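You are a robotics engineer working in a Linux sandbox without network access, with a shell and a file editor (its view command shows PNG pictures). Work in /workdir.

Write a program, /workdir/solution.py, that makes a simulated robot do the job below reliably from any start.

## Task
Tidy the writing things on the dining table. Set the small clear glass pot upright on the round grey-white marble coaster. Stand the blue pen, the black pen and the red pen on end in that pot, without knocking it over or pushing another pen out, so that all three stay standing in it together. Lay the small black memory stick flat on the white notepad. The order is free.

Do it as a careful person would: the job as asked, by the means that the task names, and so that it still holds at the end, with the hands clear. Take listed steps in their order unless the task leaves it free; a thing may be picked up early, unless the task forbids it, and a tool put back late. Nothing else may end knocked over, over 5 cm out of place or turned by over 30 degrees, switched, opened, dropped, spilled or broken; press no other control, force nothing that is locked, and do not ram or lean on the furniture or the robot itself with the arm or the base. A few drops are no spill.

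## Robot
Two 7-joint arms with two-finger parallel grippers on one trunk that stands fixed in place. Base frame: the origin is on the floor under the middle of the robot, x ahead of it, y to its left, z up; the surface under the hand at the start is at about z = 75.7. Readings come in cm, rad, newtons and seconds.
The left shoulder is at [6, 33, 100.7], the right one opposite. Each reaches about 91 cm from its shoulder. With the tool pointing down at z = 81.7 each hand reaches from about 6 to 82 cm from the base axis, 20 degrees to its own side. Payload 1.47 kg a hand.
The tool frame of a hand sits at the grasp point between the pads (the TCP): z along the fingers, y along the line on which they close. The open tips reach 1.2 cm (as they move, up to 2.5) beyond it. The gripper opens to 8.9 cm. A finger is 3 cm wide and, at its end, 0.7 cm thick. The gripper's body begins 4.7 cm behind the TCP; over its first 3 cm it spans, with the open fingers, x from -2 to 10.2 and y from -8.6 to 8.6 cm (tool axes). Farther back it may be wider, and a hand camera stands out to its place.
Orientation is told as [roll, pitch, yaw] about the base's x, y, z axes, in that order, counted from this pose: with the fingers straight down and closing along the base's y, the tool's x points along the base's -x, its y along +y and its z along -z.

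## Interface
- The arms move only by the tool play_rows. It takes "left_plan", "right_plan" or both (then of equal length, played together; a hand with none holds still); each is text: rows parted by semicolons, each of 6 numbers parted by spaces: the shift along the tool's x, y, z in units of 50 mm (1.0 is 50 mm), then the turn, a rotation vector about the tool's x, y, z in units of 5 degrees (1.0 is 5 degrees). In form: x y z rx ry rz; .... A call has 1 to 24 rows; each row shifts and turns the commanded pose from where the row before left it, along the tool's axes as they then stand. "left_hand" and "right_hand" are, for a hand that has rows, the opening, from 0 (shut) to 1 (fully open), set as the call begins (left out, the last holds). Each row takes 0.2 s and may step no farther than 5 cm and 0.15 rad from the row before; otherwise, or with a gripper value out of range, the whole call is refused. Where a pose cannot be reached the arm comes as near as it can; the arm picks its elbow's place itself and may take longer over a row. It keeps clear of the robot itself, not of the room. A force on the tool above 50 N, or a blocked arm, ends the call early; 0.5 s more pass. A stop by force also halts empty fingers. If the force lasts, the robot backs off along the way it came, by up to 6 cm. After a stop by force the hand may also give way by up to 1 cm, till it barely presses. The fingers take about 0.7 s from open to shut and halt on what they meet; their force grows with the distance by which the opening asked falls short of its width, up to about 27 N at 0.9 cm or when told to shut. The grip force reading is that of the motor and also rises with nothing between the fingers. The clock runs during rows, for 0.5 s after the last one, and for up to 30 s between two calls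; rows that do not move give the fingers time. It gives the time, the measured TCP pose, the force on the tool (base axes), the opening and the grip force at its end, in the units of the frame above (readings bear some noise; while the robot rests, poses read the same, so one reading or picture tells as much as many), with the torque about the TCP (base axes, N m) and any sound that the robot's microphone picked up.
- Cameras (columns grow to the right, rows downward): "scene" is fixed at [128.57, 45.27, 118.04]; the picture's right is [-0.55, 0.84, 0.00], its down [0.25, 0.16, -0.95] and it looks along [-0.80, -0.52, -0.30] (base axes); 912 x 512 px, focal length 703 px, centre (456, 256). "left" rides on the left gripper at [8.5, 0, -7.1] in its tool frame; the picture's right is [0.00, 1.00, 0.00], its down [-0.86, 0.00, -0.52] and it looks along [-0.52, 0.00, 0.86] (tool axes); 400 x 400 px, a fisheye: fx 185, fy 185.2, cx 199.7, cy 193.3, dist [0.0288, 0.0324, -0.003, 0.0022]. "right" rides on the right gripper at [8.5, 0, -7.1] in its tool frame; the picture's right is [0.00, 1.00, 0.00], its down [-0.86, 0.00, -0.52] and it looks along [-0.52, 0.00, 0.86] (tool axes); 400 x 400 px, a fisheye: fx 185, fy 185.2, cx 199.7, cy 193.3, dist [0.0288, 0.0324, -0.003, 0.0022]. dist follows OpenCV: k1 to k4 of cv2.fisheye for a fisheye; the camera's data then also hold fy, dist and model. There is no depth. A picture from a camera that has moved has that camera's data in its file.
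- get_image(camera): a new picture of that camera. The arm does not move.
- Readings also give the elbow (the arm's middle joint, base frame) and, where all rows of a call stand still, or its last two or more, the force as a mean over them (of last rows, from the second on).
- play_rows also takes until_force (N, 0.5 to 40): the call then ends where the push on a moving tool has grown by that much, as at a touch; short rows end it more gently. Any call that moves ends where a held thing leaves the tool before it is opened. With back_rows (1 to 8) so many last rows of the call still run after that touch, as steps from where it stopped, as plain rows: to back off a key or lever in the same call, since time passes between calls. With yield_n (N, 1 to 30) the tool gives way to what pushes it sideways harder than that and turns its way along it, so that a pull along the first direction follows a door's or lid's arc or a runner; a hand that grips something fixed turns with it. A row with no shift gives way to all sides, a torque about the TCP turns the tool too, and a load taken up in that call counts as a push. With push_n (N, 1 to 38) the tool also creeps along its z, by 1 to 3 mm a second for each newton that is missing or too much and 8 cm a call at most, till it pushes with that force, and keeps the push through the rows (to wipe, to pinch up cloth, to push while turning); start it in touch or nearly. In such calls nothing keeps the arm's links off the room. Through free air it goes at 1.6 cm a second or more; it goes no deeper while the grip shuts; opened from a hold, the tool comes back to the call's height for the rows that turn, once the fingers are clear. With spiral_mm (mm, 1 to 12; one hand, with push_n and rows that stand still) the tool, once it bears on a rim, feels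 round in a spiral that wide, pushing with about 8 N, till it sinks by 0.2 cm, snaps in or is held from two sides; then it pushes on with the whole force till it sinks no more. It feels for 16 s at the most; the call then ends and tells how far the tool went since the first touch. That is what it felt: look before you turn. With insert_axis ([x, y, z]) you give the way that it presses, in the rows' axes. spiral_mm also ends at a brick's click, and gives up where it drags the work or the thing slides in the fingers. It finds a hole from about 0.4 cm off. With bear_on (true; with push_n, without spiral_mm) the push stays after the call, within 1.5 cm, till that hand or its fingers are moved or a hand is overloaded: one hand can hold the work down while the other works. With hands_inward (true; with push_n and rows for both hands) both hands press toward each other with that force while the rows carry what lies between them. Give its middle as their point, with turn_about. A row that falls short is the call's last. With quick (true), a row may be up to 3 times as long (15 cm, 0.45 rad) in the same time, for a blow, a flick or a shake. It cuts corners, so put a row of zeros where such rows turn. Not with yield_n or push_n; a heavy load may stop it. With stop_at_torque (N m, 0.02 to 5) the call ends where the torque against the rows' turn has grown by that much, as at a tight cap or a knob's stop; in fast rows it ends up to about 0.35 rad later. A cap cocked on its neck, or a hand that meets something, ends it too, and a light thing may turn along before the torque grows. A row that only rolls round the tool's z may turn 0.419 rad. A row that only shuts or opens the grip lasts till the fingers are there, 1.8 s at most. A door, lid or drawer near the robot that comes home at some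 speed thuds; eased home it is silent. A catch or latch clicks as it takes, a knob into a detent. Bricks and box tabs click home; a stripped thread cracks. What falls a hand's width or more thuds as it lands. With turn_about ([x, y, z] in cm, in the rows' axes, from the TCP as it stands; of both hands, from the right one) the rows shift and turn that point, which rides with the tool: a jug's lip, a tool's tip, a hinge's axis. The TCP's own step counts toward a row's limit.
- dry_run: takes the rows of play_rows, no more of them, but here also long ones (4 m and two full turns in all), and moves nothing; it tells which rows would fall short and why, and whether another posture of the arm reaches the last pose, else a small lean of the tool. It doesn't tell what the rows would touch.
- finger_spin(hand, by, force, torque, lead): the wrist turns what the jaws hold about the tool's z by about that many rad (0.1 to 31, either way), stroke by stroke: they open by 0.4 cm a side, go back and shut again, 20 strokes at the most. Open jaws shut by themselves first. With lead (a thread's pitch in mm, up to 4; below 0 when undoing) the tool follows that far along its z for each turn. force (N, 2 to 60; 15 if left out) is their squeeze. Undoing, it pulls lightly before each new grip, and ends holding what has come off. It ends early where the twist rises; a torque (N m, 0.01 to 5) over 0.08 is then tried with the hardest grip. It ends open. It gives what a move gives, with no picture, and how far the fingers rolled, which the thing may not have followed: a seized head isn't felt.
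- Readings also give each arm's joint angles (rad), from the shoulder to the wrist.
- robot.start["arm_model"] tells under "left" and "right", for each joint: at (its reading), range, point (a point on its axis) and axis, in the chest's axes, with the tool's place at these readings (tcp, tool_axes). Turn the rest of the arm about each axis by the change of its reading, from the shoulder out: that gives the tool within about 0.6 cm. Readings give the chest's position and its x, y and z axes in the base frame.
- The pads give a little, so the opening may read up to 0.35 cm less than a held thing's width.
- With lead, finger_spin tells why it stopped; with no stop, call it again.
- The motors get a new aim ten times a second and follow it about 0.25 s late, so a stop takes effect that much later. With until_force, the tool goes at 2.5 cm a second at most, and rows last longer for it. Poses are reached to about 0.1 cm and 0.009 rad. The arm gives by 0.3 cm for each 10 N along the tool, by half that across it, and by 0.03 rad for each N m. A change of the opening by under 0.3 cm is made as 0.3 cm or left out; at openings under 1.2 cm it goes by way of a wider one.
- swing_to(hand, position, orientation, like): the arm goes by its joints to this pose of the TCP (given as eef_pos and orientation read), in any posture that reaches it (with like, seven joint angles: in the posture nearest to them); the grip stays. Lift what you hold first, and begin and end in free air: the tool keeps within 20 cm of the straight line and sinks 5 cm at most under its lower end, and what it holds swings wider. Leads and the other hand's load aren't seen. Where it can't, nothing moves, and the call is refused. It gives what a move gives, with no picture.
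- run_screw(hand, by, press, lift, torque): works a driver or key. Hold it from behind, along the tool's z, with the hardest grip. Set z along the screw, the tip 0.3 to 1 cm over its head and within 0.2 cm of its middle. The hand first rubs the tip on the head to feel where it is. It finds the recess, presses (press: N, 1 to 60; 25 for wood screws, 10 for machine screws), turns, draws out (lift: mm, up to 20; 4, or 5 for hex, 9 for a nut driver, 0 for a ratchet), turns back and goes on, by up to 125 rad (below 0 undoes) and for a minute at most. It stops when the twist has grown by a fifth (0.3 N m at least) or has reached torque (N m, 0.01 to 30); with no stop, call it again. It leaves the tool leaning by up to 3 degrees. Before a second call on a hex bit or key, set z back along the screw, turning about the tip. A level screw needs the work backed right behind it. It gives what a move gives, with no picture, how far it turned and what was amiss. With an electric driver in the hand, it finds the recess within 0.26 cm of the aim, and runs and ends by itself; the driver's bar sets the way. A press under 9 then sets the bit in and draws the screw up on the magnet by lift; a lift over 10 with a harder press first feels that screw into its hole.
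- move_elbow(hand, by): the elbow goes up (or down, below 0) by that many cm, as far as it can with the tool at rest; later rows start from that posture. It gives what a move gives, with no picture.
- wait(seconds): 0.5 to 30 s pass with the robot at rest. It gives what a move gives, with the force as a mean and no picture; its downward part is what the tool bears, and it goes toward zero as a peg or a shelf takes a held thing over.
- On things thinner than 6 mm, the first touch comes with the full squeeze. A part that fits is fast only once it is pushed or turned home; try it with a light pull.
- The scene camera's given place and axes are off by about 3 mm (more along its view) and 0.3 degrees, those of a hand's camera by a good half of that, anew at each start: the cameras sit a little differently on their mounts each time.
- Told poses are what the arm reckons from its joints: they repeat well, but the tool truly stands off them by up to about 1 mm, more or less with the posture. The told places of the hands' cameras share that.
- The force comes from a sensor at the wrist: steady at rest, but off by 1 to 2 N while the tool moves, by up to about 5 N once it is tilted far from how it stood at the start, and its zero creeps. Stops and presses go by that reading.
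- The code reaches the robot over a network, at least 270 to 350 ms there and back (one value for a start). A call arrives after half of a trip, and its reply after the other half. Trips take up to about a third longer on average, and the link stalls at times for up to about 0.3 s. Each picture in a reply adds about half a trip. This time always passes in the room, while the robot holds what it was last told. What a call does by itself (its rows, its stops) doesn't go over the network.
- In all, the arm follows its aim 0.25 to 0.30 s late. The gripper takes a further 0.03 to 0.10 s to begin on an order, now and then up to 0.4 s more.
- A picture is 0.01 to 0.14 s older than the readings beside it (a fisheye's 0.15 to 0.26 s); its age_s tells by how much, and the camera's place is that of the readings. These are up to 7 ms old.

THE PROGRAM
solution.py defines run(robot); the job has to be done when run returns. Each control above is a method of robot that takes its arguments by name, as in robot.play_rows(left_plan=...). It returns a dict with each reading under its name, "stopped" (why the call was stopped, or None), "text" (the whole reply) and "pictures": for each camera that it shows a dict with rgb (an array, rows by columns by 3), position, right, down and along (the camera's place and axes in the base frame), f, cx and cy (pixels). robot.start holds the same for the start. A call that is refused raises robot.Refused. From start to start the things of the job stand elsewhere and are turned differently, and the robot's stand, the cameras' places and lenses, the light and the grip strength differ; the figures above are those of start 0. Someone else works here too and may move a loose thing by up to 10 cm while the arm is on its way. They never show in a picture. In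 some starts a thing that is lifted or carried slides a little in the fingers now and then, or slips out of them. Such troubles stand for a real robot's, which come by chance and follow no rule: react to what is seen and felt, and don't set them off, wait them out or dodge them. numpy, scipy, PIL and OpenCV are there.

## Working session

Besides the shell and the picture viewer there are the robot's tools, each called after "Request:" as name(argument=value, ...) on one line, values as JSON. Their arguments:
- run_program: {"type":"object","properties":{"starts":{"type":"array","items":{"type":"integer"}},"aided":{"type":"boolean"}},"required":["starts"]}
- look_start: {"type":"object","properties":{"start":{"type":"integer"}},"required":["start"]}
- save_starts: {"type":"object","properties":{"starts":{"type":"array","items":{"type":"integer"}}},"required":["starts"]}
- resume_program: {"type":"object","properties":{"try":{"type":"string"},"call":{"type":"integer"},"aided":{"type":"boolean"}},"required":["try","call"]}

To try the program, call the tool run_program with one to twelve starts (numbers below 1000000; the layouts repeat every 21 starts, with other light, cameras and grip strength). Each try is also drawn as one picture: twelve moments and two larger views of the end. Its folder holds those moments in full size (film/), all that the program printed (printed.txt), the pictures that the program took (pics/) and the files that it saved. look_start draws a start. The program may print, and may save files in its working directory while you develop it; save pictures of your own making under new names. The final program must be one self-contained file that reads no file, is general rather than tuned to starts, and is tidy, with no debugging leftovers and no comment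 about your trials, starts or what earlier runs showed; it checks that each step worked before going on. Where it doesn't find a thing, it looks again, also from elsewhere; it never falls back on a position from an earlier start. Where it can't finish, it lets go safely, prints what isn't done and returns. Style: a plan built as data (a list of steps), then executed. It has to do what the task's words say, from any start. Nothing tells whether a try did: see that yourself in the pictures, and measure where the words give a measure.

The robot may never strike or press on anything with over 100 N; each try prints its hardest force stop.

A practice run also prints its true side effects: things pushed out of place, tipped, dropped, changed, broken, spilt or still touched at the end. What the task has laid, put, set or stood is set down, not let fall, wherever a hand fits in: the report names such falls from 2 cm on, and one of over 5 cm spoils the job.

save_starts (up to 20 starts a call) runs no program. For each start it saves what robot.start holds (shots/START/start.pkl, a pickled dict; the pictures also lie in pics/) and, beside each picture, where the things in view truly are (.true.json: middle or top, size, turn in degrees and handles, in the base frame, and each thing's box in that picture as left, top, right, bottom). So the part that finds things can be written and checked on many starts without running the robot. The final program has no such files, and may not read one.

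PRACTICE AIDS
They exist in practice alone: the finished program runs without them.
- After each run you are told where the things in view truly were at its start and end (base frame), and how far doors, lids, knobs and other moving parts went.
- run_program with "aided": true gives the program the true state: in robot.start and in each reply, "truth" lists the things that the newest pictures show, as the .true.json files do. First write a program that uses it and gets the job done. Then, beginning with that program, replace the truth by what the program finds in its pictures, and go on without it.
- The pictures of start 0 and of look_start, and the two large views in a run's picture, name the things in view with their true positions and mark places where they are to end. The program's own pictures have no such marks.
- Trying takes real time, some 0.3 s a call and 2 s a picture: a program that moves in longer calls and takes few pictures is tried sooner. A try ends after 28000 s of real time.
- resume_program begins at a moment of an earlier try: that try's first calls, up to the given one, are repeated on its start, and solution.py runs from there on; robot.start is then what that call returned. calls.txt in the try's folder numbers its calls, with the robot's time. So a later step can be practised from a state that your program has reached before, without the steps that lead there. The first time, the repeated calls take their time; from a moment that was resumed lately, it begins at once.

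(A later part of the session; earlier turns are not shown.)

```bash
cd /workdir; cat parts/1_head* parts/2_vision*
```

```text
"""Tidy the writing things: stick on the notepad, pot on the coaster, three pens in the pot.

Lengths are in cm and in the base frame, headings and tilts in degrees, joint angles in radians.
The file has four parts: what the things are, how they are seen, how the arms move, and the job.
"""
import math
from dataclasses import dataclass, replace

import cv2
import numpy as np
from scipy.spatial.transform import Rotation

TABLE = 75.7
UP = np.array([0.0, 0.0, 1.0])
PENS = ("blue pen", "black pen", "red pen")

PEN_LENGTH, PEN_RADIUS, PEN_CONE, CONE_RADIUS = 12.0, 0.55, 2.0, 0.33
POT_RADIUS, POT_INSIDE, POT_HEIGHT, POT_FLOOR = 2.9, 2.45, 6.8, 0.5
COASTER_RADIUS, COASTER_HEIGHT = 5.8, 1.2
STICK_LENGTH, STICK_WIDTH, STICK_HEIGHT, STICK_PLUG = 5.5, 2.0, 1.0, 1.3
PAD_LENGTH, PAD_WIDTH, PAD_HEIGHT = 21.0, 15.0, 0.8

# Upright prisms that cover each thing: half length, half width, rounding all round, height.
SHAPES = {
    "stick": [(STICK_LENGTH / 2, STICK_WIDTH / 2, 0.0, STICK_HEIGHT)],
    "notepad": [(PAD_LENGTH / 2, PAD_WIDTH / 2, 0.0, PAD_HEIGHT)],
    "coaster": [(0.0, 0.0, COASTER_RADIUS, COASTER_HEIGHT)],
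    "pot": [(0.0, 0.0, POT_RADIUS, POT_HEIGHT)],
    "bowl": [(0.0, 0.0, 14.5, 12.0), (0.0, 0.0, 13.0, 38.0)],  # the bowl and its tall hook
    **{pen: [(PEN_LENGTH / 2 - PEN_RADIUS, 0.0, PEN_RADIUS, 2 * PEN_RADIUS)] for pen in PENS},
}


class Trouble(Exception):
    """A step did not go as planned and has to be begun anew."""


def bearing(heading):
    """The level unit vector (or vectors) of a heading."""
    angle = np.radians(heading)
    return np.stack([np.cos(angle), np.sin(angle), np.zeros_like(angle)], -1)


def heading_of(vector):
    return math.degrees(math.atan2(vector[1], vector[0]))


def wrapped(angle, period=360.0):
    return (angle + period / 2) % period - period / 2


def level_distance(a, b):
    return np.linalg.norm(np.asarray(a)[..., :2] - np.asarray(b)[..., :2], axis=-1)


@dataclass
class Place:
    """Where a thing rests: the middle of its underside, and the heading and slope of its long side."""
    foot: np.ndarray
    heading: float = 0.0
    slope: float = 0.0
    on_edge: bool = False  # a stick that has fallen may stand on its narrow side

    def point(self, ahead=0.0, left=0.0, up=0.0):
        level = ahead * bearing(self.heading) + left * bearing(self.heading + 90)
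        return self.foot + level + (up + ahead * self.slope) * UP

    def local(self, point):
        offset = point - self.foot
        return offset @ bearing(self.heading), offset @ bearing(self.heading + 90)


@dataclass
class Rod:
    """A pen that does not lie on the table: its lower end and the direction to its other end."""
    end: np.ndarray
    axis: np.ndarray
    tip_down: bool = True

    def moved(self, shift, turn=np.eye(3)):
        return replace(self, end=turn @ self.end + shift, axis=turn @ self.axis)

    def spheres(self, count=23):
        along = np.linspace(PEN_RADIUS, PEN_LENGTH - PEN_RADIUS, count)
        on_cone = (along if self.tip_down else along[::-1]) < PEN_CONE
        return np.column_stack([self.end + np.outer(along, self.axis), np.where(on_cone, CONE_RADIUS, PEN_RADIUS)])


def outside(name, place, points):
    """How far points lie outside a thing's outline, seen from above; below 0 inside it."""
    half_length, half_width, rounding, _ = SHAPES[name][0]
    beyond = np.abs(np.stack(place.local(points), -1)) - (half_length, half_width)
    return np.linalg.norm(np.maximum(beyond, 0), axis=-1) + np.minimum(beyond.max(-1), 0) - rounding


def finger_reach(width):
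    """How far the fingertips stand out beyond the TCP at this opening."""
    return float(np.interp(width, [0.0, 1.1, 2.2, 3.6, 5.3, 7.1, 8.9], [2.4, 2.47, 2.48, 2.39, 2.19, 1.79, 1.19]))


# ---------------------------------------------------------------- seeing

TABLE_MIDDLE, TABLE_HALF = np.array([56.0, 8.0, TABLE]), np.array([34.0, 48.0])  # the part that the arms reach
HAND_BODY_ROW = 304  # from this row down a hand's camera sees the hand itself
RIM_RADIUS, RIM_HEIGHT = 2.79, 6.7  # the rim of the glass shows as a thin dark ring
EXPECTED_BONUS = 0.15  # it takes less to recognise a thing where it is expected


def ramp(values, zero, one):
    return np.clip((values - zero) / (one - zero), 0, 1)


def colour_layers(logs):
    """From log colours, with the cloth's white at 0: how much each pixel looks like each kind of thing."""
    logs = cv2.GaussianBlur(logs, (0, 0), 0.6)
    light, red, blue = logs.mean(-1), logs[..., 0] - logs[..., 1], logs[..., 2] - logs[..., 1]
    thin = cv2.morphologyEx(logs[..., 0], cv2.MORPH_BLACKHAT, cv2.getStructuringElement(cv2.MORPH_ELLIPSE, (7, 7)))
    slope = np.dstack(np.gradient(cv2.GaussianBlur(light, (0, 0), 1.0))[::-1])
    scarlet = ramp(red - 2.5 * blue, 0.45, 0.85) * ramp(red, 0.45, 0.75)  # the cloth's reds are bluer than the pen
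    return {
        "light": light,
        "blue": ramp(blue - red, 0.15, 0.6),
        "red": (0.8 * scarlet + 0.2 * ramp(red, 0.1, 0.5)) * ramp(blue + 0.2 * red, -0.2, -0.05),
        "black": ramp(light, -0.35, -1.3) * ramp(np.abs(red), 0.32, 0.12) * ramp(blue, -0.2, -0.08),
        "wood": ramp(blue, -0.25, -0.45) * ramp(red, 0.15, 0.3),
        "grey": ramp(np.abs(red), 0.22, 0.06) * ramp(blue, -0.12, -0.02) * ramp(light, -1.3, -0.9),
        "tinted": np.maximum(ramp(red, 0.06, 0.22) * (1 - scarlet), ramp(blue, -0.03, -0.13)),
        "line": ramp(thin, 0.03, 0.4),
        "edge": np.sqrt(ramp(np.linalg.norm(slope, axis=-1), 0.012, 0.13)),
        "slope": slope,
    }


class View:
    """One picture of a hand's camera, freed of brightness and colour cast, and what the robot hides in it."""

    def __init__(self, picture):
        self.position = np.array(picture["position"], float)
        self.axes = np.array([picture[name] for name in ("right", "down", "along")], float)
        self.focal = np.array([picture["f"], picture["fy"]])
        self.centre = np.array([picture["cx"], picture["cy"]]) - 0.5
        self.lens = np.array([*picture["dist"][::-1], 1.0])
        pixels = np.indices(picture["rgb"].shape[1::-1]).T
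        offsets = (pixels - self.centre) / self.focal
        radii, angles = np.linalg.norm(offsets, axis=-1, keepdims=True) + 1e-6, np.linspace(0, 1.4, 100)
        angle = np.interp(radii, angles * np.polyval(self.lens, angles ** 2), angles)
        self.rays = np.concatenate([np.sin(angle) * offsets / radii, np.cos(angle)], -1) @ self.axes
        in_picture = (radii[..., 0] < 1.19) & (pixels[..., 1] < HAND_BODY_ROW)
        self.free = 999 * in_picture.astype(np.float32)  # how far each pixel sees before it meets the robot

        to_table = (TABLE - self.position[2]) / np.minimum(self.rays[..., 2:], -1e-3)
        spots = self.position + to_table * self.rays - TABLE_MIDDLE
        cloth = in_picture & (np.abs(spots[..., :2]) < TABLE_HALF).all(-1)
        logs = np.log(picture["rgb"].astype(np.float32) + 12)
        colours = logs[cloth if cloth.sum() > 2000 else in_picture]
        white = np.median(colours[colours.sum(1) >= np.percentile(colours.sum(1), 65)], axis=0)
        self.layers = colour_layers(logs - white)

    def hide(self, spheres):
        for sight, radius in zip(spheres[:, :3] - self.position, spheres[:, 3] + 0.2):
            along = self.rays @ sight
            covered = (along > 0) & (sight @ sight - along ** 2 < radius ** 2)
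            self.free[covered] = np.minimum(self.free[covered], along[covered])

    def project(self, points):
        local = (points - self.position) @ self.axes.T
        aside = np.linalg.norm(local[..., :2], axis=-1, keepdims=True) + 1e-6
        angle = np.minimum(np.arctan2(aside, local[..., 2:]), 1.5)
        return self.centre + self.focal * local[..., :2] / aside * angle * np.polyval(self.lens, angle ** 2)

    def sample(self, layer, points):
        """A layer's values at rows of points, and their weights: high when near, 0 when hidden or in glare."""
        pixels = self.project(points).astype(np.float32)
        distance = np.linalg.norm(points - self.position, axis=-1)
        in_sight = (cv2.remap(self.free, pixels, None, cv2.INTER_NEAREST) > distance) & (distance < 90)
        glancing = (points[..., 2] < TABLE + 2.5) & (self.position[2] - points[..., 2] < 0.42 * distance)
        weights = (in_sight & ~glancing) * (20 / distance) ** 6
        if layer != "outline":
            return cv2.remap(self.layers[layer], pixels, None, cv2.INTER_LINEAR), weights
        # An outline is an edge, however faint, that runs the same way as the row of points.
        slope, course = cv2.remap(self.layers["slope"], pixels, None, cv2.INTER_LINEAR), np.gradient(pixels, axis=1)
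        steepness = np.linalg.norm(slope, axis=-1)
        skew = np.abs((slope * course).sum(-1)) / (steepness * np.linalg.norm(course, axis=-1) + 1e-9)
        return ramp(steepness, 0.005, 0.1) ** 0.25 * ramp(skew, 0.35, 0.1), weights


def blend(views, layer, points):
    """A layer's values at rows of points as the views show them together, and which points are seen at all."""
    values, weights = np.swapaxes([view.sample(layer, points) for view in views], 0, 1)
    return (values * weights).sum(0) / (weights.sum(0) + 1e-12), weights.any(0)


def strips(back, front, sides, count=None):
    """Points from back to front along a thing, at these distances to both sides of its middle line."""
    along = np.linspace(back, front, count or 2 + int((front - back) / 0.4))
    return np.array([(a, sign * side) for side in sides for sign in (-1, 1) for a in along])


def rings(radii, count):
    return np.vstack([radius * bearing(np.linspace(0, 360, count, endpoint=False))[:, :2] for radius in radii])


def polyline(corners, count):
    return np.vstack([np.linspace(a, b, count, endpoint=False) for a, b in zip(corners, corners[1:])])


def border(ahead, aside):
    return polyline([(ahead, aside), (-ahead, aside), (-ahead, -aside), (ahead, -aside), (ahead, aside)], 24)


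@dataclass
class Pattern:
    """How a thing looks from above: parts, each with a layer, a weight for or against, and its points."""
    height: float
    cell: float  # how finely places are searched
    headings: range
    least: float  # the lowest match that counts as the thing
    parts: list

    def match(self, views, middles, axes):
        """The match at each of several poses. What is hidden counts a little against the thing."""
        total = 0.0
        for layer, weight, points in self.parts:
            values, seen = blend(views, layer, middles[:, None] + points @ axes)
            total += weight * np.average(np.where(seen, values, 0.5 * (weight < 0)), 1, np.where(seen, 1, 0.15))
        return total

    def scan(self, plans, heading):
        """The match at each cell, given a plan of the table for each layer."""
        total = 0.0
        for layer, weight, points in self.parts:
            cells = np.rint(points @ bearing(np.array([heading, heading + 90.0]))[:, :2] / self.cell).astype(int)
            kernel = np.zeros([2 * np.abs(cells).max() + 1] * 2, np.float32)
            np.add.at(kernel, tuple((cells + len(kernel) // 2).T), weight / len(cells))
            total += cv2.filter2D(plans[layer], -1, kernel)
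        return total


def pen_pattern(colour):
    """A coloured barrel with a metal clip on its back third and a metal cone in front."""
    cone = np.vstack([np.linspace((4.4, 0.28 * sign), (5.6, 0.12 * sign), 8) for sign in (-1, 1)])
    return Pattern(PEN_RADIUS, 0.3, range(0, 360, 6), 0.69, [
        (colour, 0.76, strips(-1.6, 3.85, (0.1, 0.26, 0.42))),
        (colour, 0.36, np.vstack([strips(-5.6, -2.0, [0.42]), strips(-5.85, -5.7, (0.1, 0.3))])),
        (colour, -1.05, strips(-6.0, 4.0, (0.7, 0.9, 1.15), 18)),
        (colour, -0.16, strips(-5.3, -2.5, [0.08])),
        (colour, -0.38, strips(4.15, 5.0, (0.1, 0.3), 6)),
        (colour, -0.3, strips(4.3, 7.8, [0.42])),
        (colour, -0.2, strips(-7.0, -6.15, (0.1, 0.3), 6)),
        ("outline", 0.27, cone),
        ("outline", 0.2, strips(-5.7, -2.2, [0.58])),
        ("outline", -0.22, strips(5.0, 7.8, [0.6])),
        ("edge", 0.24, strips(-5.9, 3.9, [0.55])),
        ("edge", -0.16, strips(-8.0, -6.6, [0.55]))])


PATTERNS = {
    "bowl": Pattern(8.0, 1.5, range(1), 0.45, [
        ("wood", 1.0, rings((3, 6, 9, 11), 24)),
        ("wood", -0.8, rings((17, 19), 36))]),
    "notepad": Pattern(0.7, 0.6, range(0, 180, 6), 0.6, [
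        ("outline", 1.0, border(PAD_LENGTH / 2, PAD_WIDTH / 2)),
        ("tinted", -2.0, strips(-10.1, 10.1, np.linspace(0.4, 7.1, 9), 24)),
        ("edge", -0.6, border(9.5, 6.5)),
        ("tinted", 0.3, border(11.1, 8.1))]),
    "coaster": Pattern(1.1, 0.25, range(1), 0.4, [
        ("outline", 1.0, rings([COASTER_RADIUS], 90)),
        ("tinted", -0.7, rings((1.5, 3, 4, 4.7, 5.1, 5.5), 40)),
        ("tinted", 0.1, rings((6.2, 6.6), 45))]),
    "pot": Pattern(RIM_HEIGHT, 0.15, range(1), 0.38, [
        ("line", 1.0, rings([RIM_RADIUS], 96)),
        ("line", -0.8, rings((RIM_RADIUS - 0.45, RIM_RADIUS + 0.45), 60))]),
    "stick": Pattern(0.6, 0.25, range(0, 360, 12), 0.97, [  # from the middle of its body, as its plug may not show
        ("black", 1.0, np.vstack([strips(-1.9, 1.9, (0.55, 0.8)), strips(-1.85, 1.85, (0.1, 0.3), 2)])),
        ("black", -0.8, strips(-2.1, 2.1, (1.3, 1.6, 1.9))),
        ("black", -0.3, strips(-3.05, -2.4, (0.2, 0.6), 3)),
        ("black", -0.3, np.vstack([strips(3.7, 4.35, (0.2, 0.6), 3), strips(2.45, 3.25, [0.95])])),
        ("grey", 0.1, strips(2.45, 3.15, (0.1, 0.35))),
        ("edge", 0.2, np.vstack([strips(-1.95, 1.95, [1.0]), strips(-2.1, 2.1, (0.2, 0.5, 0.8), 2)])),
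        ("edge", 0.2, np.vstack([strips(2.65, 3.35, [0.62]), strips(3.4, 3.4, (0.15, 0.45), 1)]))]),
    **{pen: pen_pattern(pen.split()[0]) for pen in PENS},
}
STICK_ON_EDGE = Pattern(STICK_WIDTH / 2, 0.2, range(0, 360, 12), 0.92, [
    ("black", 1.0, strips(-1.85, 1.85, (0.1, 0.35))),
    ("black", -1.0, strips(-1.85, 1.85, (0.85, 1.05, 1.4))),
    ("black", -0.7, strips(-4.55, -2.95, (0.1, 0.4), 4)),
    ("black", -0.5, strips(3.25, 4.85, (0.1, 0.4), 4)),
    ("edge", 0.3, strips(-1.85, 1.85, [0.55]))])


def lattice(steps, reach):
    """All combinations of up to `reach` steps either way along each axis."""
    counts = np.indices([2 * reach + 1] * len(steps)).reshape(len(steps), -1).T - reach
    return np.unique(counts * np.array(steps), axis=0)


def climb(match, start, steps):
    """The best values near a start, found on ever finer grids, and their match."""
    grid, best = lattice(steps, 2), np.array(start, float)
    for scale in (1, 0.6, 0.3, 0.15):
        matches = match(best + scale * grid)
        best = best + scale * grid[matches.argmax()]
    return best, matches.max()


def match_rods(name, view, ends, axes, tip_down, length):
    """How well a view shows a pen, up to so far from its lower end, at each of these ends and directions."""
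    pattern, sense, middles = PATTERNS[name], -1 if tip_down else 1, ends + PEN_LENGTH / 2 * axes
    parts = [(layer, weight, points[PEN_LENGTH / 2 + sense * points[:, 0] <= length])
             for layer, weight, points in pattern.parts]
    across = np.cross(axes, middles - view.position)
    across /= np.linalg.norm(across, axis=1, keepdims=True) + 1e-9
    pattern = replace(pattern, parts=[part for part in parts if len(part[2])])
    return pattern.match([view], middles, np.stack([sense * axes, across], 1))


def ray_gaps(rays, starts, axes, length):
    """For each stretch (a start, seen from the camera, and a direction), how closely each ray passes it."""
    rays, starts, axes = (array.astype(np.float32) for array in (rays, starts, axes))
    to_start, to_axis, offset = starts @ rays.T, axes @ rays.T, (starts * axes).sum(1, keepdims=True)
    along = np.clip((to_start * to_axis - offset) / (1.0001 - to_axis ** 2), 0, length)
    squares = (starts ** 2).sum(1, keepdims=True) + along * (2 * offset + along) - (to_start + along * to_axis) ** 2
    return np.sqrt(np.maximum(squares, 0))


class Mount:
    """Learns how far a camera sits off its told place, from where the fingers' outlines lie in its pictures."""

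    def __init__(self):
        self.errors = lattice([0.1] * 3, 6)
        self.fits = -0.3 * (self.errors ** 2).sum(1)

    def correct(self, view, position, frame, width):
        def light_along_outline(grown):
            x, z = 1.4 + grown, finger_reach(width) - 0.09 + grown
            inner, outer = width / 2 + 0.11 - grown, width / 2 + 0.81 + grown
            corners = [(x, outer, z - 2.9), (x, outer, z), (x, inner, z), (-x, inner, z), (-x, inner, z - 2.9)]
            outline = polyline(corners, 8)
            outline = np.vstack([outline, outline * [1, -1, 1]])
            return view.sample("light", position + (outline - self.errors[:, None]) @ frame.T)[0]

        if width > 2:
            self.fits += np.clip(light_along_outline(0.07) - light_along_outline(-0.07), -1, 1).mean(1)
        view.position += frame @ self.errors[self.fits.argmax()]


class Eyes:
    """Finds things in views. It shares the job's table of places, to know what a thing may rest on."""

    def __init__(self, places):
        self.places = places

    def ground(self, name, points):
        """The height of what would bear a thing at these points."""
        heights = np.full(points.shape[:-1], TABLE)
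        for support in ("notepad", "coaster"):
            if support in self.places and name in ("pot", "stick", *PENS):
                heights[outside(support, self.places[support], points) < 0] = TABLE + SHAPES[support][0][3]
        return heights

    def settle(self, name, poses):
        """The feet and slopes of a thing that rests at these poses (x, y, heading); over an edge it lies aslant."""
        feet, half = poses * [1, 1, 0], SHAPES[name][0][0]
        spots = np.linspace(-half, half, 23)
        slopes = np.array(sorted(np.linspace(-1, 1, 21), key=abs)) * COASTER_HEIGHT / max(half, 1)
        ground = self.ground(name, feet[:, None] + spots[:, None] * bearing(poses[:, 2:]))
        heights = (ground[:, None] - np.outer(slopes, spots)).max(-1)
        return feet + heights.min(1)[:, None] * UP, slopes[heights.argmin(1)]

    def guesses(self, name, pattern, views, near, reach):
        """The few likeliest poses (x, y, heading) of a thing within reach of a point."""
        plans = {}
        size = reach + max(np.linalg.norm(points, axis=1).max() for _, _, points in pattern.parts)
        steps, headings = np.arange(-size, size, pattern.cell), np.array(pattern.headings)
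        cells = np.stack(np.meshgrid(near[0] + steps, near[1] + steps, 0.0, indexing="ij"), -1)[:, :, 0]
        cells[..., 2] = self.ground(name, cells) + pattern.height
        for layer in {part[0] for part in pattern.parts}:
            values, seen = blend(views, "edge" if layer == "outline" else layer, cells)
            plans[layer] = np.where(seen, values, 0.2).astype(np.float32)
        matches = np.array([pattern.scan(plans, heading) for heading in headings])
        matches[:, (level_distance(cells, near) > reach) | (np.abs(cells - TABLE_MIDDLE)[..., 0] > TABLE_HALF[0])] = -9
        for _ in range(4 if len(headings) > 1 else 8):
            turn, row, column = np.unravel_index(matches.argmax(), matches.shape)
            yield *cells[row, column, :2], headings[turn]
            alike = np.abs(wrapped(headings - headings[turn])) < 40
            matches[alike[:, None, None] & (level_distance(cells, cells[row, column]) < 2)] = -9

    def likeliest(self, name, pattern, views, near, reach):
        """The likeliest place of a thing within reach of a point, and by how much its match is good enough."""
        def match(poses):
            feet, slopes = self.settle(name, poses)
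            axes = np.stack([bearing(poses[:, 2]) + slopes[:, None] * UP, bearing(poses[:, 2] + 90)], 1)
            return pattern.match(views, feet + pattern.height * UP, axes)

        last = self.places.get(name)
        steps = (0.7 * pattern.cell, 0.7 * pattern.cell, pattern.headings.step // 3)
        guesses = list(self.guesses(name, pattern, views, near, reach))
        guesses += [(*last.foot[:2], last.heading)] if last else []
        poses, matches = map(np.array, zip(*(climb(match, guess, steps) for guess in guesses)))
        if last and name in ("coaster", "pot"):
            matches += EXPECTED_BONUS * (level_distance(poses, last.foot) < 1.0)
        best = matches.argmax()
        feet, slopes = self.settle(name, poses)
        return Place(feet[best], poses[best, 2], slopes[best]), matches[best] - pattern.least

    def find(self, name, views, near, reach):
        """The place of a thing within reach of a point, or None."""
        place, margin = self.likeliest(name, PATTERNS[name], views, near, reach)
        if name == "stick":
            standing, standing_margin = self.likeliest(name, STICK_ON_EDGE, views, views[0].position, 12.0)
            if standing_margin > max(margin, 0):
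                return replace(standing, on_edge=True)
        return place if margin > 0 else None

    def find_carried(self, view, foot):
        """Where the foot of the carried pot is, which may have slid down in the fingers from this point."""
        def match(shifts):
            return pattern.match([view], foot + shifts + RIM_HEIGHT * UP, np.eye(3)[None, :2])

        pattern = PATTERNS["pot"]
        shifts = np.vstack([lattice((0.2, 0.2, 0), 4) - sag * UP for sag in np.arange(-0.2, 4.5, 0.2)])
        shift, best = climb(match, shifts[match(shifts).argmax()], [0.1] * 3)
        return foot + shift if best + EXPECTED_BONUS > pattern.least else foot

    def find_held(self, name, views, held, position, frame):
        """How a pen lies in the fingers now: it may have turned about the grip or slid along its length."""
        def rods(changes):
            axes = Rotation.from_euler("y", changes[:, :1], degrees=True).apply(held.axis)
            return grip - (reach + changes[:, 1:]) * axes, axes

        def match(changes):
            ends, axes = rods(changes)
            seen = [match_rods(name, view, position + ends @ frame.T, axes @ frame.T, held.tip_down, reach - 3.0)
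                    for view in views]
            return np.maximum(seen, 0.3).sum(0) - 0.05 * np.log1p((changes / (3.0, 0.4)) ** 2).sum(1)

        reach = (held.end[0] + 0.8) / -held.axis[0]
        grip = held.end + reach * held.axis
        changes = lattice((1.5, 0.1), 12)
        change, _ = climb(match, changes[match(changes).argmax()], (0.7, 0.1))
        (end,), (axis,) = rods(change[None])
        return replace(held, end=end, axis=axis)

    def find_potted(self, name, view, expected):
        """How a pen stands in the pot, or None: the rod whose barrel covers most of that pen's colour.

        A rod is placed by where it meets the floor and the rim's plane; it is likely to lean on the rim.
        """
        def rods(spots):
            ends, tops = floor + spots[:, :2] @ np.eye(2, 3), mouth + spots[:, 2:] @ np.eye(2, 3)
            return ends, (tops - ends) / np.linalg.norm(tops - ends, axis=1, keepdims=True)

        def match(spots):
            ends, axes = rods(spots)
            starts = ends + (PEN_CONE * tip_down + 0.35) * axes - view.position
            covered = ramp(ray_gaps(rays, starts, axes, PEN_LENGTH - PEN_CONE - 0.7), 0.72, 0.48)
            beyond = np.linalg.norm(spots.reshape(-1, 2, 2), axis=-1) - (POT_INSIDE - 0.15, POT_INSIDE - 0.6)
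            return covered @ votes - 8 * np.maximum(beyond, 0).sum(1) + 0.3 * np.minimum(beyond, 0).sum(1)

        floor, mouth = self.places["pot"].point(up=POT_FLOOR), self.places["pot"].point(up=POT_HEIGHT)
        sight = mouth - view.position
        near = (sight @ sight - (view.rays @ sight) ** 2 < 9.5 ** 2) & (view.free > np.linalg.norm(sight))
        near[::2] = near[:, ::2] = False  # one pixel in four will do
        own = view.layers[name.split()[0]][near]
        any_pen = np.max([view.layers[pen.split()[0]][near] for pen in PENS], 0)
        rays, votes = view.rays[near], (0.8 * own + 0.2 * any_pen - 0.3) * 4 * (sight @ sight) / view.focal.prod()
        spots = np.array([(*low, *high) for low in rings((1.0, 2.1), 12) for high in rings((1.0, 1.8), 24)])
        found, best = None, 0.3 if expected else 1.1
        for tip_down in [expected.tip_down] if expected else [True, False]:
            spot, area = climb(match, spots[match(spots).argmax()], (0.3, 0.3, 0.15, 0.15))
            if area > best:
                (end,), (axis,) = rods(spot[None])
                found, best = Rod(end, axis, tip_down), area
        return found
```

```bash
cd /workdir; cat parts/3_motion.py
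```

```text
# ---------------------------------------------------------------- moving

FULL_OPENING = 8.9
FINGER_HALF_WIDTH = 1.5
NO_SPHERES = np.zeros((0, 4))
TOOL_DOWN = np.diag([-1.0, 1.0, -1.0])
PLATE_SPHERES, FINGER_SPHERES = 8, 24  # how many of the hand's spheres cover its fingertips and its fingers
POSTURE_SEEDS = np.array([[0.4, 0.4, 0.0, 1.9, roll, 0.8, spin] for roll in (-1.8, 0, 1.8) for spin in (-1.8, 1.8)])


def tool_frame(heading, tilt):
    """Tool axes with the camera's side toward a heading and the fingers tilted that way from straight down."""
    ahead, angle = bearing(float(heading)), math.radians(tilt)
    x = math.cos(angle) * ahead + math.sin(angle) * UP
    z = math.sin(angle) * ahead - math.cos(angle) * UP
    return np.column_stack([x, np.cross(z, x), z])


def hand_spheres(width):
    """Spheres (x, y, z, radius in tool axes) that cover the hand; the thin finger plates come first."""
    tip, half, sides = finger_reach(width), width / 2, (-1, 1)
    plates = [(x, s * (half + 0.35), tip - 0.35, 0.35) for x in (-1.15, -0.4, 0.4, 1.15) for s in sides]
    shanks = [(x, s * (half + 0.7), tip - z, 0.75) for x in (-0.8, 0.8) for z in (1.7, 2.9, 4.1) for s in sides]
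    links = [(0, s * y, tip - z, 1.8) for y, z in ((half + 2, 5.2), (4.1 + 0.35 * width, 7.6)) for s in sides]
    body = [(0.8, y, z, 3.3) for y in (-2.6, 0, 2.6) for z in (-7.2, -10.5)] + [(-4.2, 0, -10, 3.0)]
    wrist = [(0, 0, z, 5.5) for z in (-14, -18, -22, -26)]
    camera = [(9, 0, -7.8, 2.7), (6, 0, -10.3, 1.7)]
    return np.array(plates + shanks + links + body + wrist + camera)


def placed(spheres, position, frame):
    """Spheres given in tool axes, at one or many tool poses."""
    centres = np.asarray(position)[..., None, :] + spheres[:, :3] @ np.swapaxes(frame, -1, -2)
    return np.concatenate([centres, np.broadcast_to(spheres[:, 3:], centres.shape[:-1] + (1,))], -1)


def sphere_gaps(spheres, others):
    """For each sphere, the distance to the nearest of the other spheres."""
    a, b = spheres[..., :3], others[:, :3]
    squares = (a * a).sum(-1)[..., None] - 2 * a @ b.T + (b * b).sum(-1)
    return (np.sqrt(np.maximum(squares, 0)) - others[:, 3]).min(-1) - spheres[..., 3]


class Obstacles:
    """What a hand has to keep off: things on the table as prisms, anything else as spheres."""

    def __init__(self, places, spheres):
        self.prisms = [(place, shape) for name, place in places.items() for shape in SHAPES[name]]
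        self.spheres = spheres

    def gaps(self, spheres):
        """For each sphere, the distance to the nearest obstacle (the table itself apart)."""
        gaps = sphere_gaps(spheres, self.spheres)
        for place, (half_length, half_width, rounding, height) in self.prisms:
            ahead, left = place.local(spheres[..., :3])
            ahead, left = np.abs(ahead) - half_length, np.abs(left) - half_width
            aside = np.hypot(np.maximum(ahead, 0), np.maximum(left, 0)) - rounding
            above = spheres[..., 2] - place.foot[2] - height
            gaps = np.minimum(gaps, np.hypot(np.maximum(aside, 0), np.maximum(above, 0)) - spheres[..., 3])
        return gaps


class Chain:
    """The kinematics of one arm, for many postures at once."""

    def __init__(self, model, chest):
        self.rest = np.array(model["at"])
        self.low, self.high = np.array(model["range"]).T
        self.points = np.array(model["point"]) + chest
        self.axes = np.array(model["axis"]) / np.linalg.norm(model["axis"], axis=1, keepdims=True)
        self.cross = np.array([np.cross(np.eye(3), axis) for axis in self.axes])
        self.tcp = np.array(model["tcp"]) + chest
        self.frame = Rotation.from_matrix(np.array(model["tool_axes"]).T).as_matrix()

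    def forward(self, joints):
        """TCP, tool axes, and a point and the axis of each joint."""
        angles = (np.atleast_2d(joints) - self.rest)[..., None, None]
        turns = np.eye(3) + np.sin(angles) * self.cross + (1 - np.cos(angles)) * (self.cross @ self.cross)
        turn, shift = np.broadcast_to(np.eye(3), (len(turns), 3, 3)), np.zeros((len(turns), 3))
        points, axes = [], []
        for joint in range(7):
            points.append(turn @ self.points[joint] + shift)
            axes.append(turn @ self.axes[joint])
            turn = turn @ turns[:, joint]
            shift = points[-1] - turn @ self.points[joint]
        return turn @ self.tcp + shift, turn @ self.frame, np.stack(points, 1), np.stack(axes, 1)

    def solve(self, positions, frames, seeds, rounds):
        """Postures near the seeds that reach the poses with the elbow up, and which of them do."""
        joints = np.array(seeds, float)
        for left in range(rounds, 0, -1):
            tcp, frame, points, axes = self.forward(joints)
            turn = Rotation.from_matrix(frames @ frame.transpose(0, 2, 1)).as_rotvec()
            error = np.concatenate([(positions - tcp) / 30, turn], 1)
            effect = np.concatenate([np.cross(axes, tcp[:, None] - points) / 30, axes], 2)
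            wish = np.zeros_like(joints)
            if left > 6:
                wish = 0.5 * (np.clip(joints, self.low + 0.3, self.high - 0.3) - joints)
                wish[:, 2] -= 0.2 * joints[:, 2]
            missing = error - np.einsum("nj,njk->nk", wish, effect)
            damped = effect.transpose(0, 2, 1) @ effect + 5e-4 * np.eye(6)
            step = wish + (effect @ np.linalg.solve(damped, missing[..., None]))[..., 0]
            step /= np.maximum(np.abs(step).max(1, keepdims=True) / 0.4, 1)
            joints = np.clip(joints + step, self.low + 0.1, self.high - 0.1)
        return joints, np.linalg.norm(error, axis=1) < 0.004

    def spheres(self, joints, hand):
        """Spheres that cover the hand, the wrist joint and the forearm."""
        tcp, frame, points, _ = self.forward(joints)
        share = np.linspace(0, 1, 6)[:, None]
        forearm = points[:, 5, None] + share * (points[:, 3] - points[:, 5])[:, None]
        forearm = np.concatenate([forearm, np.full(forearm.shape[:2] + (1,), 7.0)], -1)
        return np.concatenate([placed(hand, tcp, frame), forearm], 1)

    def strain(self, joints):
        """A cost for postures near a joint's end, with a straight wrist, or a stretched, folded or swung-out elbow."""
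        room = np.minimum(joints - self.low, self.high - joints).min(1)
        swivel, elbow, wrist = np.abs(joints[:, 2]), joints[:, 3], joints[:, 5]
        shortfalls = [0.35 - room, 0.4 - wrist, 0.55 - elbow, elbow - 2.6, 0.3 * (swivel - 0.3)]
        return 3 * np.maximum(shortfalls, 0).sum(0)


@dataclass
class Way:
    """One way to do something: fixed tool axes and the points that the TCP passes in straight lines."""
    frame: np.ndarray
    points: list
    cost: float = 0.0
    width: float = FULL_OPENING
    detail: object = None
    arm: object = None
    joints: np.ndarray = None

    def resembles(self, other):
        near = np.linalg.norm(self.points[0] - other.points[0]) < 4 and np.linalg.norm(self.frame - other.frame) < 0.3
        return near and self.arm is other.arm


class Arm:
    """One arm with its hand and camera."""

    def __init__(self, rig, side):
        self.rig, self.side = rig, side
        self.outward = 1 if side == "left" else -1
        self.chain = Chain(rig.reading["arm_model"][side], np.array(rig.reading["chest position"]))
        self.mount = Mount()
        self.load = NO_SPHERES  # spheres over what it holds, in tool axes

    def read(self, name):
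        return np.array(self.rig.reading[f"{self.side}_{name}"], float)

    @property
    def position(self):
        return self.read("eef_pos")

    @property
    def frame(self):
        return Rotation.from_euler("xyz", self.read("orientation")).as_matrix() @ TOOL_DOWN

    @property
    def joints(self):
        return self.read("joint angles")

    @property
    def width(self):
        return float(self.read("gripper_width"))

    def spheres(self, joints=None):
        return self.chain.spheres(self.joints if joints is None else joints, hand_spheres(self.width))[0]

    def view(self, picture):
        view = View(picture)
        self.mount.correct(view, self.position, self.frame, self.width)
        fingers = placed(hand_spheres(self.width)[:FINGER_SPHERES], self.position, self.frame)
        view.hide(np.vstack([fingers, self.rig.other(self).spheres()]))
        return view

    def look(self):
        return self.view(self.rig.robot.get_image(camera=self.side)["pictures"][self.side])

    def follow(self, points, frames, opening=None, **options):
        """Step the tool through a series of poses; tell whether it got to the last one."""
        if opening is not None:
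            options[f"{self.side}_hand"] = min(opening / FULL_OPENING, 1.0)
        points, frames = np.vstack([self.position, points]), np.concatenate([self.frame[None], frames])
        shifts = np.einsum("ni,nij->nj", np.diff(points, axis=0), frames[:-1])
        turns = Rotation.from_matrix(frames[:-1].transpose(0, 2, 1) @ frames[1:]).as_rotvec(degrees=True)
        rows = [" ".join(f"{value:.4f}" for value in row) for row in np.hstack([shifts, turns]) / 5]
        for first in range(0, len(rows), 24):
            options[f"{self.side}_plan"] = "; ".join(rows[first:first + 24])
            if self.rig.call("play_rows", **options)["stopped"]:
                return False
        return np.linalg.norm(self.position - points[-1]) < 0.6

    def slide(self, *points, frame=None, step=2.5, **options):
        """Move the TCP in straight lines through the points, turning the tool evenly to a frame."""
        corners, start = [self.position, *points], self.frame
        turn = np.zeros(3) if frame is None else Rotation.from_matrix(start.T @ frame).as_rotvec()
        least = max(np.linalg.norm(turn) / 0.1, 1)
        path = np.vstack([np.linspace(a, b, 1 + math.ceil(max(np.linalg.norm(b - a) / step, least)))[1:]
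                          for a, b in zip(corners, points)])
        turns = Rotation.from_rotvec(np.linspace(0, turn, len(path) + 1)[1:]).as_matrix()
        return self.follow(path, start @ turns, **options)

    def feel(self, point, frame=None, force=2.5, step=0.5, **options):
        """Move slowly toward a point and stop at a touch; tell whether it got there untouched.

        The force reading wavers in motion, so a stop far from the point counts only if it comes twice.
        """
        stop = np.full(3, np.inf)
        while not self.slide(point, frame=frame, step=step, until_force=force, **options):
            if np.linalg.norm(self.position - point) < 1.0 or np.linalg.norm(self.position - stop) < 0.3:
                return False
            stop = self.position
        return True

    def rise(self, height):
        if height > 0.3:
            self.slide(self.position + height * UP)

    def grip(self, opening):
        self.follow(self.position[None], self.frame[None], opening)

    def swing(self, joints):
        """Turn the joints evenly to a posture: in halves if the arc is wide, and by rows if that is refused."""
        points, frames, _, _ = self.chain.forward(np.linspace(self.joints, joints, 61))
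        stray = np.linalg.norm(points - np.linspace(points[0], points[-1], 61), axis=1).max()
        if stray > 12 or points[:, 2].min() < points[[0, -1], 2].min() - 3:
            self.swing((self.joints + joints) / 2)
            return self.swing(joints)
        orientation = Rotation.from_matrix(frames[-1] @ TOOL_DOWN).as_euler("xyz")
        try:
            self.rig.call("swing_to", hand=self.side, position=points[-1].tolist(),
                          orientation=orientation.tolist(), like=joints.tolist())
        except Trouble:
            turn = Rotation.from_matrix(frames[:-1].transpose(0, 2, 1) @ frames[1:]).magnitude().max()
            stride = max(int(1 / max(np.linalg.norm(np.diff(points, axis=0), axis=1).max() / 3, turn / 0.1, 0.1)), 1)
            self.follow(points[::-stride][::-1], frames[::-stride][::-1])
        if self.rig.reading["stopped"] or np.linalg.norm(self.position - points[-1]) > 2.5:
            raise Trouble(f"the {self.side} arm was stopped on its way")

    def clearance(self, joints, obstacles):
        """For each posture, the gaps between the spheres of the arm or its load and the obstacles or the table."""
        spheres = self.chain.spheres(joints, np.vstack([hand_spheres(self.width), self.load]))
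        return np.minimum(obstacles.gaps(spheres), spheres[..., 2] - spheres[..., 3] - TABLE)

    def route(self, goal, obstacles):
        """Postures that lead clear of the obstacles to the goal, raising the arm where needed; or None."""
        start = self.joints
        at_ends = self.clearance([start, goal], obstacles).min(0)
        margins = np.minimum(np.clip(0.8 * at_ends.min(), 0.3, 3.0), at_ends - 0.2 * np.abs(at_ends)) - 0.05
        routes, detours = [[goal]], []
        for angle in (0.15, 0.3, 0.5):
            lift = np.array([0, -angle, 0, 0, 0, 0, 0])
            middle = (start + goal) / 2 + lift
            routes += [[middle, goal], [start + lift, goal], [goal + lift, goal], [start + lift, goal + lift, goal]]
            detours += [[middle + side * angle * joint, goal] for joint in np.eye(7)[[0, 2, 3]] for side in (-1, 1)]
        for route in routes + detours:
            legs = [np.linspace(a, b, 3 + int(np.abs(b - a).max() / 0.05)) for a, b in zip([start] + route, route)]
            if (self.clearance(np.vstack(legs), obstacles) >= margins).all():
                return route
        return None

    def rate(self, ways, obstacles, from_here=False):
        """The ways that this arm can follow clear of the obstacles, each with its first posture and full cost."""
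        if not ways:
            return []
        seeds = self.joints[None] if from_here else np.vstack([POSTURE_SEEDS, self.joints])
        owner = np.repeat(np.arange(len(ways)), len(seeds))
        frames, points = np.array([way.frame for way in ways]), np.array([way.points for way in ways])
        first, good = self.chain.solve(points[owner, 0], frames[owner], np.tile(seeds, (len(ways), 1)),
                                       6 if from_here else 36)
        good &= from_here | (first[:, 5] > 0.15)  # with the wrist bent one way only, no arc straightens it
        owner, first = owner[good], first[good]
        joints, strain = first, self.chain.strain(first)
        for leg in range(1, points.shape[1]):
            count = math.ceil(np.linalg.norm(points[:, leg] - points[:, leg - 1], axis=1).max() / 5 + 0.01)
            for share in np.arange(1, count + 1) / count:
                if not len(owner):
                    return []
                aims = (1 - share) * points[owner, leg - 1] + share * points[owner, leg]
                after, good = self.chain.solve(aims, frames[owner], joints, 6)
                good &= np.abs(after - joints).max(1) < 0.6
                strain = np.maximum(strain, self.chain.strain(after))
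                forearm = self.chain.spheres(after, NO_SPHERES)
                good &= np.minimum(obstacles.gaps(forearm), forearm[..., 2] - forearm[..., 3] - TABLE).min(1) > 0.5
                owner, first, joints, strain = owner[good], first[good], after[good], strain[good]
        costs = strain + 0.08 * np.abs(first - self.joints).sum(1)
        best = {index: row for row in np.argsort(-costs) for index in [owner[row]]}
        return [replace(ways[index], cost=ways[index].cost + costs[row], arm=self, joints=first[row])
                for index, row in best.items()]


class Rig:
    """The robot: its latest readings and its two arms."""

    def __init__(self, robot):
        self.robot, self.reading = robot, robot.start
        self.arms = [Arm(self, "left"), Arm(self, "right")]

    def call(self, control, **arguments):
        try:
            self.reading = getattr(self.robot, control)(**arguments)
        except self.robot.Refused as refusal:
            raise Trouble(f"the robot refused {control}: {refusal}") from refusal
        return self.reading

    def other(self, arm):
        return self.arms[arm is self.arms[0]]

    def spheres_to_avoid(self, arm, joints=None):
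        """Spheres over an arm (as it stands, or in the given posture), both columns and the mast between them."""
        shoulder, elbow = arm.chain.forward(arm.joints if joints is None else joints)[2][0, [1, 3]]
        upper_arm = [(*point, 9.5) for point in np.linspace(shoulder, elbow, 5)]
        columns = [(*each.chain.points[0, :2], z, 6.5) for each in self.arms for z in range(74, 102, 5)]
        mast = [(0, 0, z, 4.0) for z in range(74, 140, 5)]
        return np.vstack([arm.spheres(joints)[FINGER_SPHERES - 8:] + [0, 0, 0, 3], upper_arm, columns, mast])
```

```bash
cd /workdir; sed -n 1,330p parts/4_job.py
```

```text
# ---------------------------------------------------------------- the job

CAMERA_IN_TOOL = np.array([8.5, 0.0, -7.1])
CAMERA_AXIS = np.array([-0.52, 0.0, 0.854])
SURVEY_SPOTS = ((40, 26), (62, 14))  # y to each arm's own side
SEARCH_SPOTS = ((42, 8), (70, 0), (48, 24), (48, -26), (70, -26), (28, -8), (66, 26), (28, 24), (30, -32))
CARRY_HEIGHT = 3.0
RELEASE_WIDTH = 2.4
LEANS = [(heading, angle) for heading in range(-180, 180, 15) for angle in (10.0, 18.0)]
BARREL_CORNER = 0.2  # a pen's barrel is squarish, so its corners stand out by this much
BRUSH = 0.25  # a pen on its way into the pot may brush the glass or another pen by this much
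TRIES = 5


@dataclass
class Grasp:
    """A grip, relative to the thing: the tool's point `hold` comes to the thing's point `anchor`."""
    turn: float
    tilt: float
    width: float
    anchor: tuple
    hold: tuple
    grip_width: float
    cost: float = 0.0

    def pose(self, place):
        frame = tool_frame(place.heading + self.turn, self.tilt)
        return place.point(*self.anchor) - frame @ self.hold, frame


@dataclass
class Hold:
    """What an arm has in its fingers, and the pose of the tool in which it took it."""
    name: str
    arm: Arm
    grasp: Grasp
    origin: Place
    position: np.ndarray
    frame: np.ndarray
    rod: Rod = None  # how a pen lies in the fingers, in tool axes


def pinch(turn, tilt, width, behind, aside, grip_width, cost):
    """A grip on a flat thing, with the fingertips' lowest edge on the table, `behind` the thing's middle."""
    anchor = -behind * bearing(turn) + aside * bearing(turn + 90.0)
    return Grasp(turn, tilt, width, tuple(anchor), (-FINGER_HALF_WIDTH, 0, finger_reach(width)), grip_width, cost)


def grasps_for(name):
    """All the grips that are worth trying on a thing; the cheaper the better."""
    if name == "pot":
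        return [Grasp(turn, tilt, FULL_OPENING, (0, 0, POT_HEIGHT - 2.1), (0, 0, 0), 2 * POT_RADIUS, tilt / 25)
                for turn in range(0, 360, 20) for tilt in (0, 15, 30, 50)]
    if name == "stick":
        across = [(turn, 4.2, STICK_WIDTH, 0.0) for turn in (0, 180)]
        lengthwise = [(turn, 8.2, STICK_LENGTH, 0.3) for turn in (90, 270)]
        return [pinch(turn, tilt, width, behind, 0, grip_width, cost + tilt / 60)
                for turn, width, grip_width, cost in across + lengthwise
                for tilt, behind in ((0, 1.5), (15, 0.85), (25, 0.45), (35, 0.2), (45, 0.0), (55, -0.2))]
    ends = ((0, PEN_LENGTH / 2 - 0.5, 0.0), (0, PEN_LENGTH / 2 - 1.5, 0.6), (180, PEN_LENGTH / 2 - PEN_CONE, 1.2))
    jaws = ((3.0, 0.0, 0.0), (2.1, 0.0, 0.4), (2.4, 0.35, 0.5), (2.4, -0.35, 0.5))
    return [pinch(turn, tilt, width, behind, aside, 2 * PEN_RADIUS, end_cost + jaw_cost + tilt_cost)
            for turn, behind, end_cost in ends for width, aside, jaw_cost in jaws
            for tilt, tilt_cost in ((10, 0.0), (20, 0.4), (0, 0.5), (30, 1.5))]


def off_centre(grasps):
    """More grips for a thing that lies by or over an edge: shifted along its sides, or from on top of that edge."""
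    return [replace(grasp, anchor=tuple(grasp.anchor + shift * bearing(grasp.turn) + lift * UP),
                    cost=grasp.cost + abs(shift) / 3 + 3 * lift)
            for grasp in grasps for shift, lift in ((0, 0), (-1.4, 0), (1.4, 0), (0, PAD_HEIGHT - 0.2))]


def viewpoints(eye, target, cost=0.0):
    """Ways to hold a hand's camera at a point so that it has the target well in view."""
    sight, ways = (target - eye) / np.linalg.norm(target - eye), []
    for heading in range(0, 360, 30):
        for tilt in (-45, -30, 0, 12, 28, 55, 75):
            frame = tool_frame(heading, tilt)
            off_axis = math.degrees(math.acos(min(sight @ frame @ CAMERA_AXIS, 1)))
            by_fingers = max(-0.3 - sight @ frame[:, 0], 0)
            if off_axis < 36 and by_fingers < 0.3:
                position = eye - frame @ CAMERA_IN_TOOL
                ways.append(Way(frame, [position], cost + max(off_axis - 20, 0) / 30 + 3 * by_fingers))
    return ways


def has_moved(name, before, after, distance):
    turned = abs(wrapped(after.heading - before.heading, 360 if name in PENS else 180))
    return level_distance(before.foot, after.foot) > distance or turned > 10 * distance


def at_height(point, height):
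    return np.array([point[0], point[1], height])


class Job:
    """What is known of the table, and the things that the robot can do there."""

    def __init__(self, robot):
        self.rig = Rig(robot)
        self.places = {}  # things that rest on the table, the coaster or the notepad
        self.potted = {}  # pens that stand in the pot, measured from its foot
        self.lost = {}  # where things were last known to be
        self.parked = {}  # the posture in which each arm waits
        self.failed = []  # ways that have not worked since a thing was last let go
        self.hold = None
        self.eyes = Eyes(self.places)

    # ---- choosing and making moves

    def potted_spheres(self):
        pot = self.places.get("pot")
        return np.vstack([NO_SPHERES] + [rod.moved(pot.foot).spheres() for rod in self.potted.values() if pot])

    def obstacles(self, arm, without=(), other_parked=False):
        other = self.rig.other(arm)
        spheres = self.rig.spheres_to_avoid(other, self.parked.get(other) if other_parked else None)
        places = {name: place for name, place in self.places.items() if name not in without}
        return Obstacles(places, spheres if "pot" in without else np.vstack([spheres, self.potted_spheres()]))

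    def rank(self, ways, arms, without=(), from_here=False):
        """The ways that one of the arms can follow without touching anything, the best first."""
        ranked = []
        for arm in arms:
            obstacles, free = self.obstacles(arm, without, other_parked=not from_here), []
            for way in ways:
                legs = [np.linspace(a, b, 2 + int(np.linalg.norm(b - a) / 1.5))
                        for a, b in zip(way.points, way.points[1:] or way.points)]
                spheres = placed(hand_spheres(way.width), np.vstack(legs) + 0.3 * UP, way.frame)
                gap = obstacles.gaps(spheres).min()
                if gap > 0.05 and (spheres[..., 2] - spheres[..., 3])[:, PLATE_SPHERES:].min() > TABLE:
                    free.append(replace(way, cost=way.cost + 2 * max(0.8 - gap, 0)))
            ranked += arm.rate(free, obstacles, from_here)
        for way in ranked:
            way.cost += sum(way.resembles(other) for other in self.failed)
        return sorted(ranked, key=lambda way: way.cost)

    def travel(self, arm, joints):
        route = arm.route(joints, self.obstacles(arm))
        for posture in route or ():
            arm.swing(posture)
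        return route is not None

    def begin(self, ways, purpose, make_room=True):
        """Bring an arm to the beginning of the best way that it can get to, the other arm being parked."""
        for way in ways[:10]:
            if make_room:
                self.park(self.rig.other(way.arm))
            try:
                if not self.travel(way.arm, way.joints):
                    continue
            except Trouble:
                self.failed.append(way)
                raise
            if way.arm.width < way.width - 1 and not (self.hold and self.hold.arm is way.arm):
                way.arm.grip(way.width)  # shut fingers are in the camera's way
            return way
        raise Trouble(f"no clear way to {purpose}")

    def park(self, arm):
        """Bring an arm to its own side of the table, from where its camera watches the other hand."""
        if arm in self.parked and np.linalg.norm(arm.chain.forward(self.parked[arm])[0][0] - arm.position) < 2:
            return
        middle = self.places["coaster"].foot if "coaster" in self.places else np.array([55.0, 0.0, TABLE])
        ways = [way for x in (52, 44, 36) for y in (44, 36)
                for way in viewpoints(np.array([x, y * arm.outward, TABLE + 27]), middle + 15 * UP, (52 - x) / 16)]
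        ways = [way for way in ways if way.points[0][1] * arm.outward > 31 and way.points[0][2] > TABLE + 22]
        self.parked[arm] = self.begin(self.rank(ways, [arm]), f"park the {arm.side} arm", make_room=False).joints

    # ---- looking

    def look_down_on(self, spot, height=23.0):
        """A picture from above a spot, or from as near to that as an arm can come."""
        spot = at_height(spot, TABLE)
        ways = [way for back, up in ((0, 0), (5, 0), (10, 4), (18, 8))
                for way in viewpoints(spot + (-back, 0, height + up), spot, back / 4)]
        ways = self.rank(ways, self.rig.arms)
        ways.sort(key=lambda way: way.cost + 0.01 * np.linalg.norm(way.arm.position - spot))
        return self.begin(ways, "look at the table").arm.look()

    def both_views(self, arm):
        return [arm.look(), self.rig.other(arm).look()]

    def survey(self):
        """Look over the whole table with both hand cameras, and note where everything is."""
        views = [arm.look() for arm in self.rig.arms]
        self.take_stock(["bowl"], views)
        for arm in self.rig.arms:
            for x, y in SURVEY_SPOTS:
                spot = np.array([x, y * arm.outward, TABLE])
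                ways = self.rank(viewpoints(spot + 32 * UP, spot), [arm])
                if any(self.travel(arm, way.joints) for way in ways):
                    views.append(arm.look())
            self.park(arm)
        self.take_stock(PATTERNS, views)

    def take_stock(self, names, views):
        """Note where things are; where one is not surely recognised, note where to look for it first."""
        for name in names:
            reach = 70.0 if name == "bowl" else 56.0
            self.places[name], margin = self.eyes.likeliest(name, PATTERNS[name], views, TABLE_MIDDLE, reach)
            if margin < 0:
                self.forget(name)

    def observe(self, name, views, reach=14.0):
        """Look for a thing round its last place; note and return where it is, or None."""
        seen = self.eyes.find(name, views, self.places[name].foot, reach)
        if seen:
            self.places[name] = seen
        return seen

    def forget(self, name):
        if name in self.places:
            self.lost[name] = self.places.pop(name).foot

    def known(self, name):
        """Where a thing is. If that isn't known, it is looked for: first where it was, then all over the table."""
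        if name not in self.places:
            for spot in ([self.lost[name]] if name in self.lost else []) + list(SEARCH_SPOTS):
                seen = self.eyes.find(name, [self.look_down_on(spot, 26.0)], spot, 28.0)
                if seen:
                    self.places[name] = seen
                    break
            else:
                raise Trouble(f"the {name} is nowhere to be seen")
        return self.places[name]

    def inspect(self, name, target):
        """Look at a target and at what should be on it or in it."""
        if target == "pot":
            name, target = "pot", "coaster"
        view = self.look_down_on(self.known(target).foot)
        for each in (target, name):
            seen = self.eyes.find(each, [view], self.places[target].foot, 16.0)
            if seen:
                self.places[each] = seen
            elif each in self.places and level_distance(self.places[each].foot, view.position) < 16:
                self.forget(each)
                self.known(each)
                view = self.look_down_on(self.places[each].foot)
        if name == "pot" and "pot" in self.places:
            self.count_pens(view)

    def count_pens(self, view):
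        """Note how the pens stand in the pot. One that is missed may be behind another, so look from the sides too."""
        pot = self.places["pot"]
        for name in PENS:
            expected = self.potted.get(name)
            rod = None if name in self.places else self.eyes.find_potted(name, view, expected)
            for aside in (-9.0, 9.0):
                if expected and not rod:
                    rod = self.eyes.find_potted(name, self.look_down_on(pot.foot + (0, aside, 0)), expected)
            if rod:
                self.potted[name] = rod.moved(-pot.foot)
            elif expected:
                del self.potted[name]
                self.lost[name] = pot.foot

    def is_at(self, name, target):
        if target == "pot":
            return name in self.potted
        if name not in self.places or target not in self.places or self.places[name].on_edge:
            return False
        return outside(target, self.places[target], self.places[name].foot) < -3.3

    # ---- taking and letting go

    def take(self, name, ways_for):
        """Come down on a thing in stages, looking each time, and grip it."""
        stages = (11.0, 7.0, 4.5) if name == "pot" else (9.0, 5.0, 2.3)
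        for _ in range(TRIES):
            aim = self.known(name)
            ways = ways_for(aim, stages[0])
            if not ways:
                break
            way = self.begin(ways, f"take the {name}")
            arm, grasp = way.arm, way.detail
            for next_height in stages[1:] + (None,):
                seen = self.observe(name, [arm.look()])
                if not seen or has_moved(name, aim, seen, 1.5 if next_height == stages[1] else 0.7):
                    break
                aim = seen
                point, frame = grasp.pose(aim)
                if next_height is None and self.close_on(arm, name, grasp):
                    self.hold = Hold(name, arm, grasp, aim, arm.position, arm.frame)
                    self.forget(name)
                    return way
                if next_height is None or not arm.feel(point + next_height * UP, frame, 6.0, opening=grasp.width):
                    self.failed.append(way)
                    break
            arm.rise(grasp.pose(aim)[0][2] + stages[0] - arm.position[2])
            if not seen:
                self.failed.append(way)
                self.forget(name)
        self.forget(name)
        raise Trouble(f"could not get hold of the {name}")

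    def close_on(self, arm, name, grasp):
        """Go down the last bit by touch and shut the fingers; tell whether they hold the thing."""
        point, frame = grasp.pose(self.places[name])
        if level_distance(point, arm.position) > 0.25:
            arm.slide(at_height(point, arm.position[2]), frame=frame)
        arm.feel(point if name == "pot" else point - 0.6 * UP, frame)
        if arm.position[2] - point[2] > 0.45:
            return False
        growth = (finger_reach(grasp.grip_width) - finger_reach(grasp.width)) * -frame[2, 2]
        if name != "pot" and growth > 0.15:
            arm.slide(arm.position + (growth + 0.05) * UP)
        arm.grip(0.0)
        plug = STICK_PLUG if grasp.grip_width == STICK_LENGTH else 0.0  # a fingertip may pass over the stick's plug
        if -0.45 - plug < arm.width - grasp.grip_width < 0.45:
            return True
        arm.grip(grasp.width)
        return False

    def check_hold(self):
        """Raise trouble if the thing has left the fingers; it is then to be looked for under the hand."""
        hold = self.hold
        if hold.arm.width < min(hold.grasp.grip_width - 0.5, 3.7):
            self.lost[hold.name] = hold.arm.position
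            hold.arm.load, self.hold = NO_SPHERES, None
            raise Trouble(f"the {hold.name} slipped out of the fingers")

    def let_go(self, opening):
        arm = self.hold.arm
        arm.grip(opening)
        self.lost[self.hold.name] = arm.position
```

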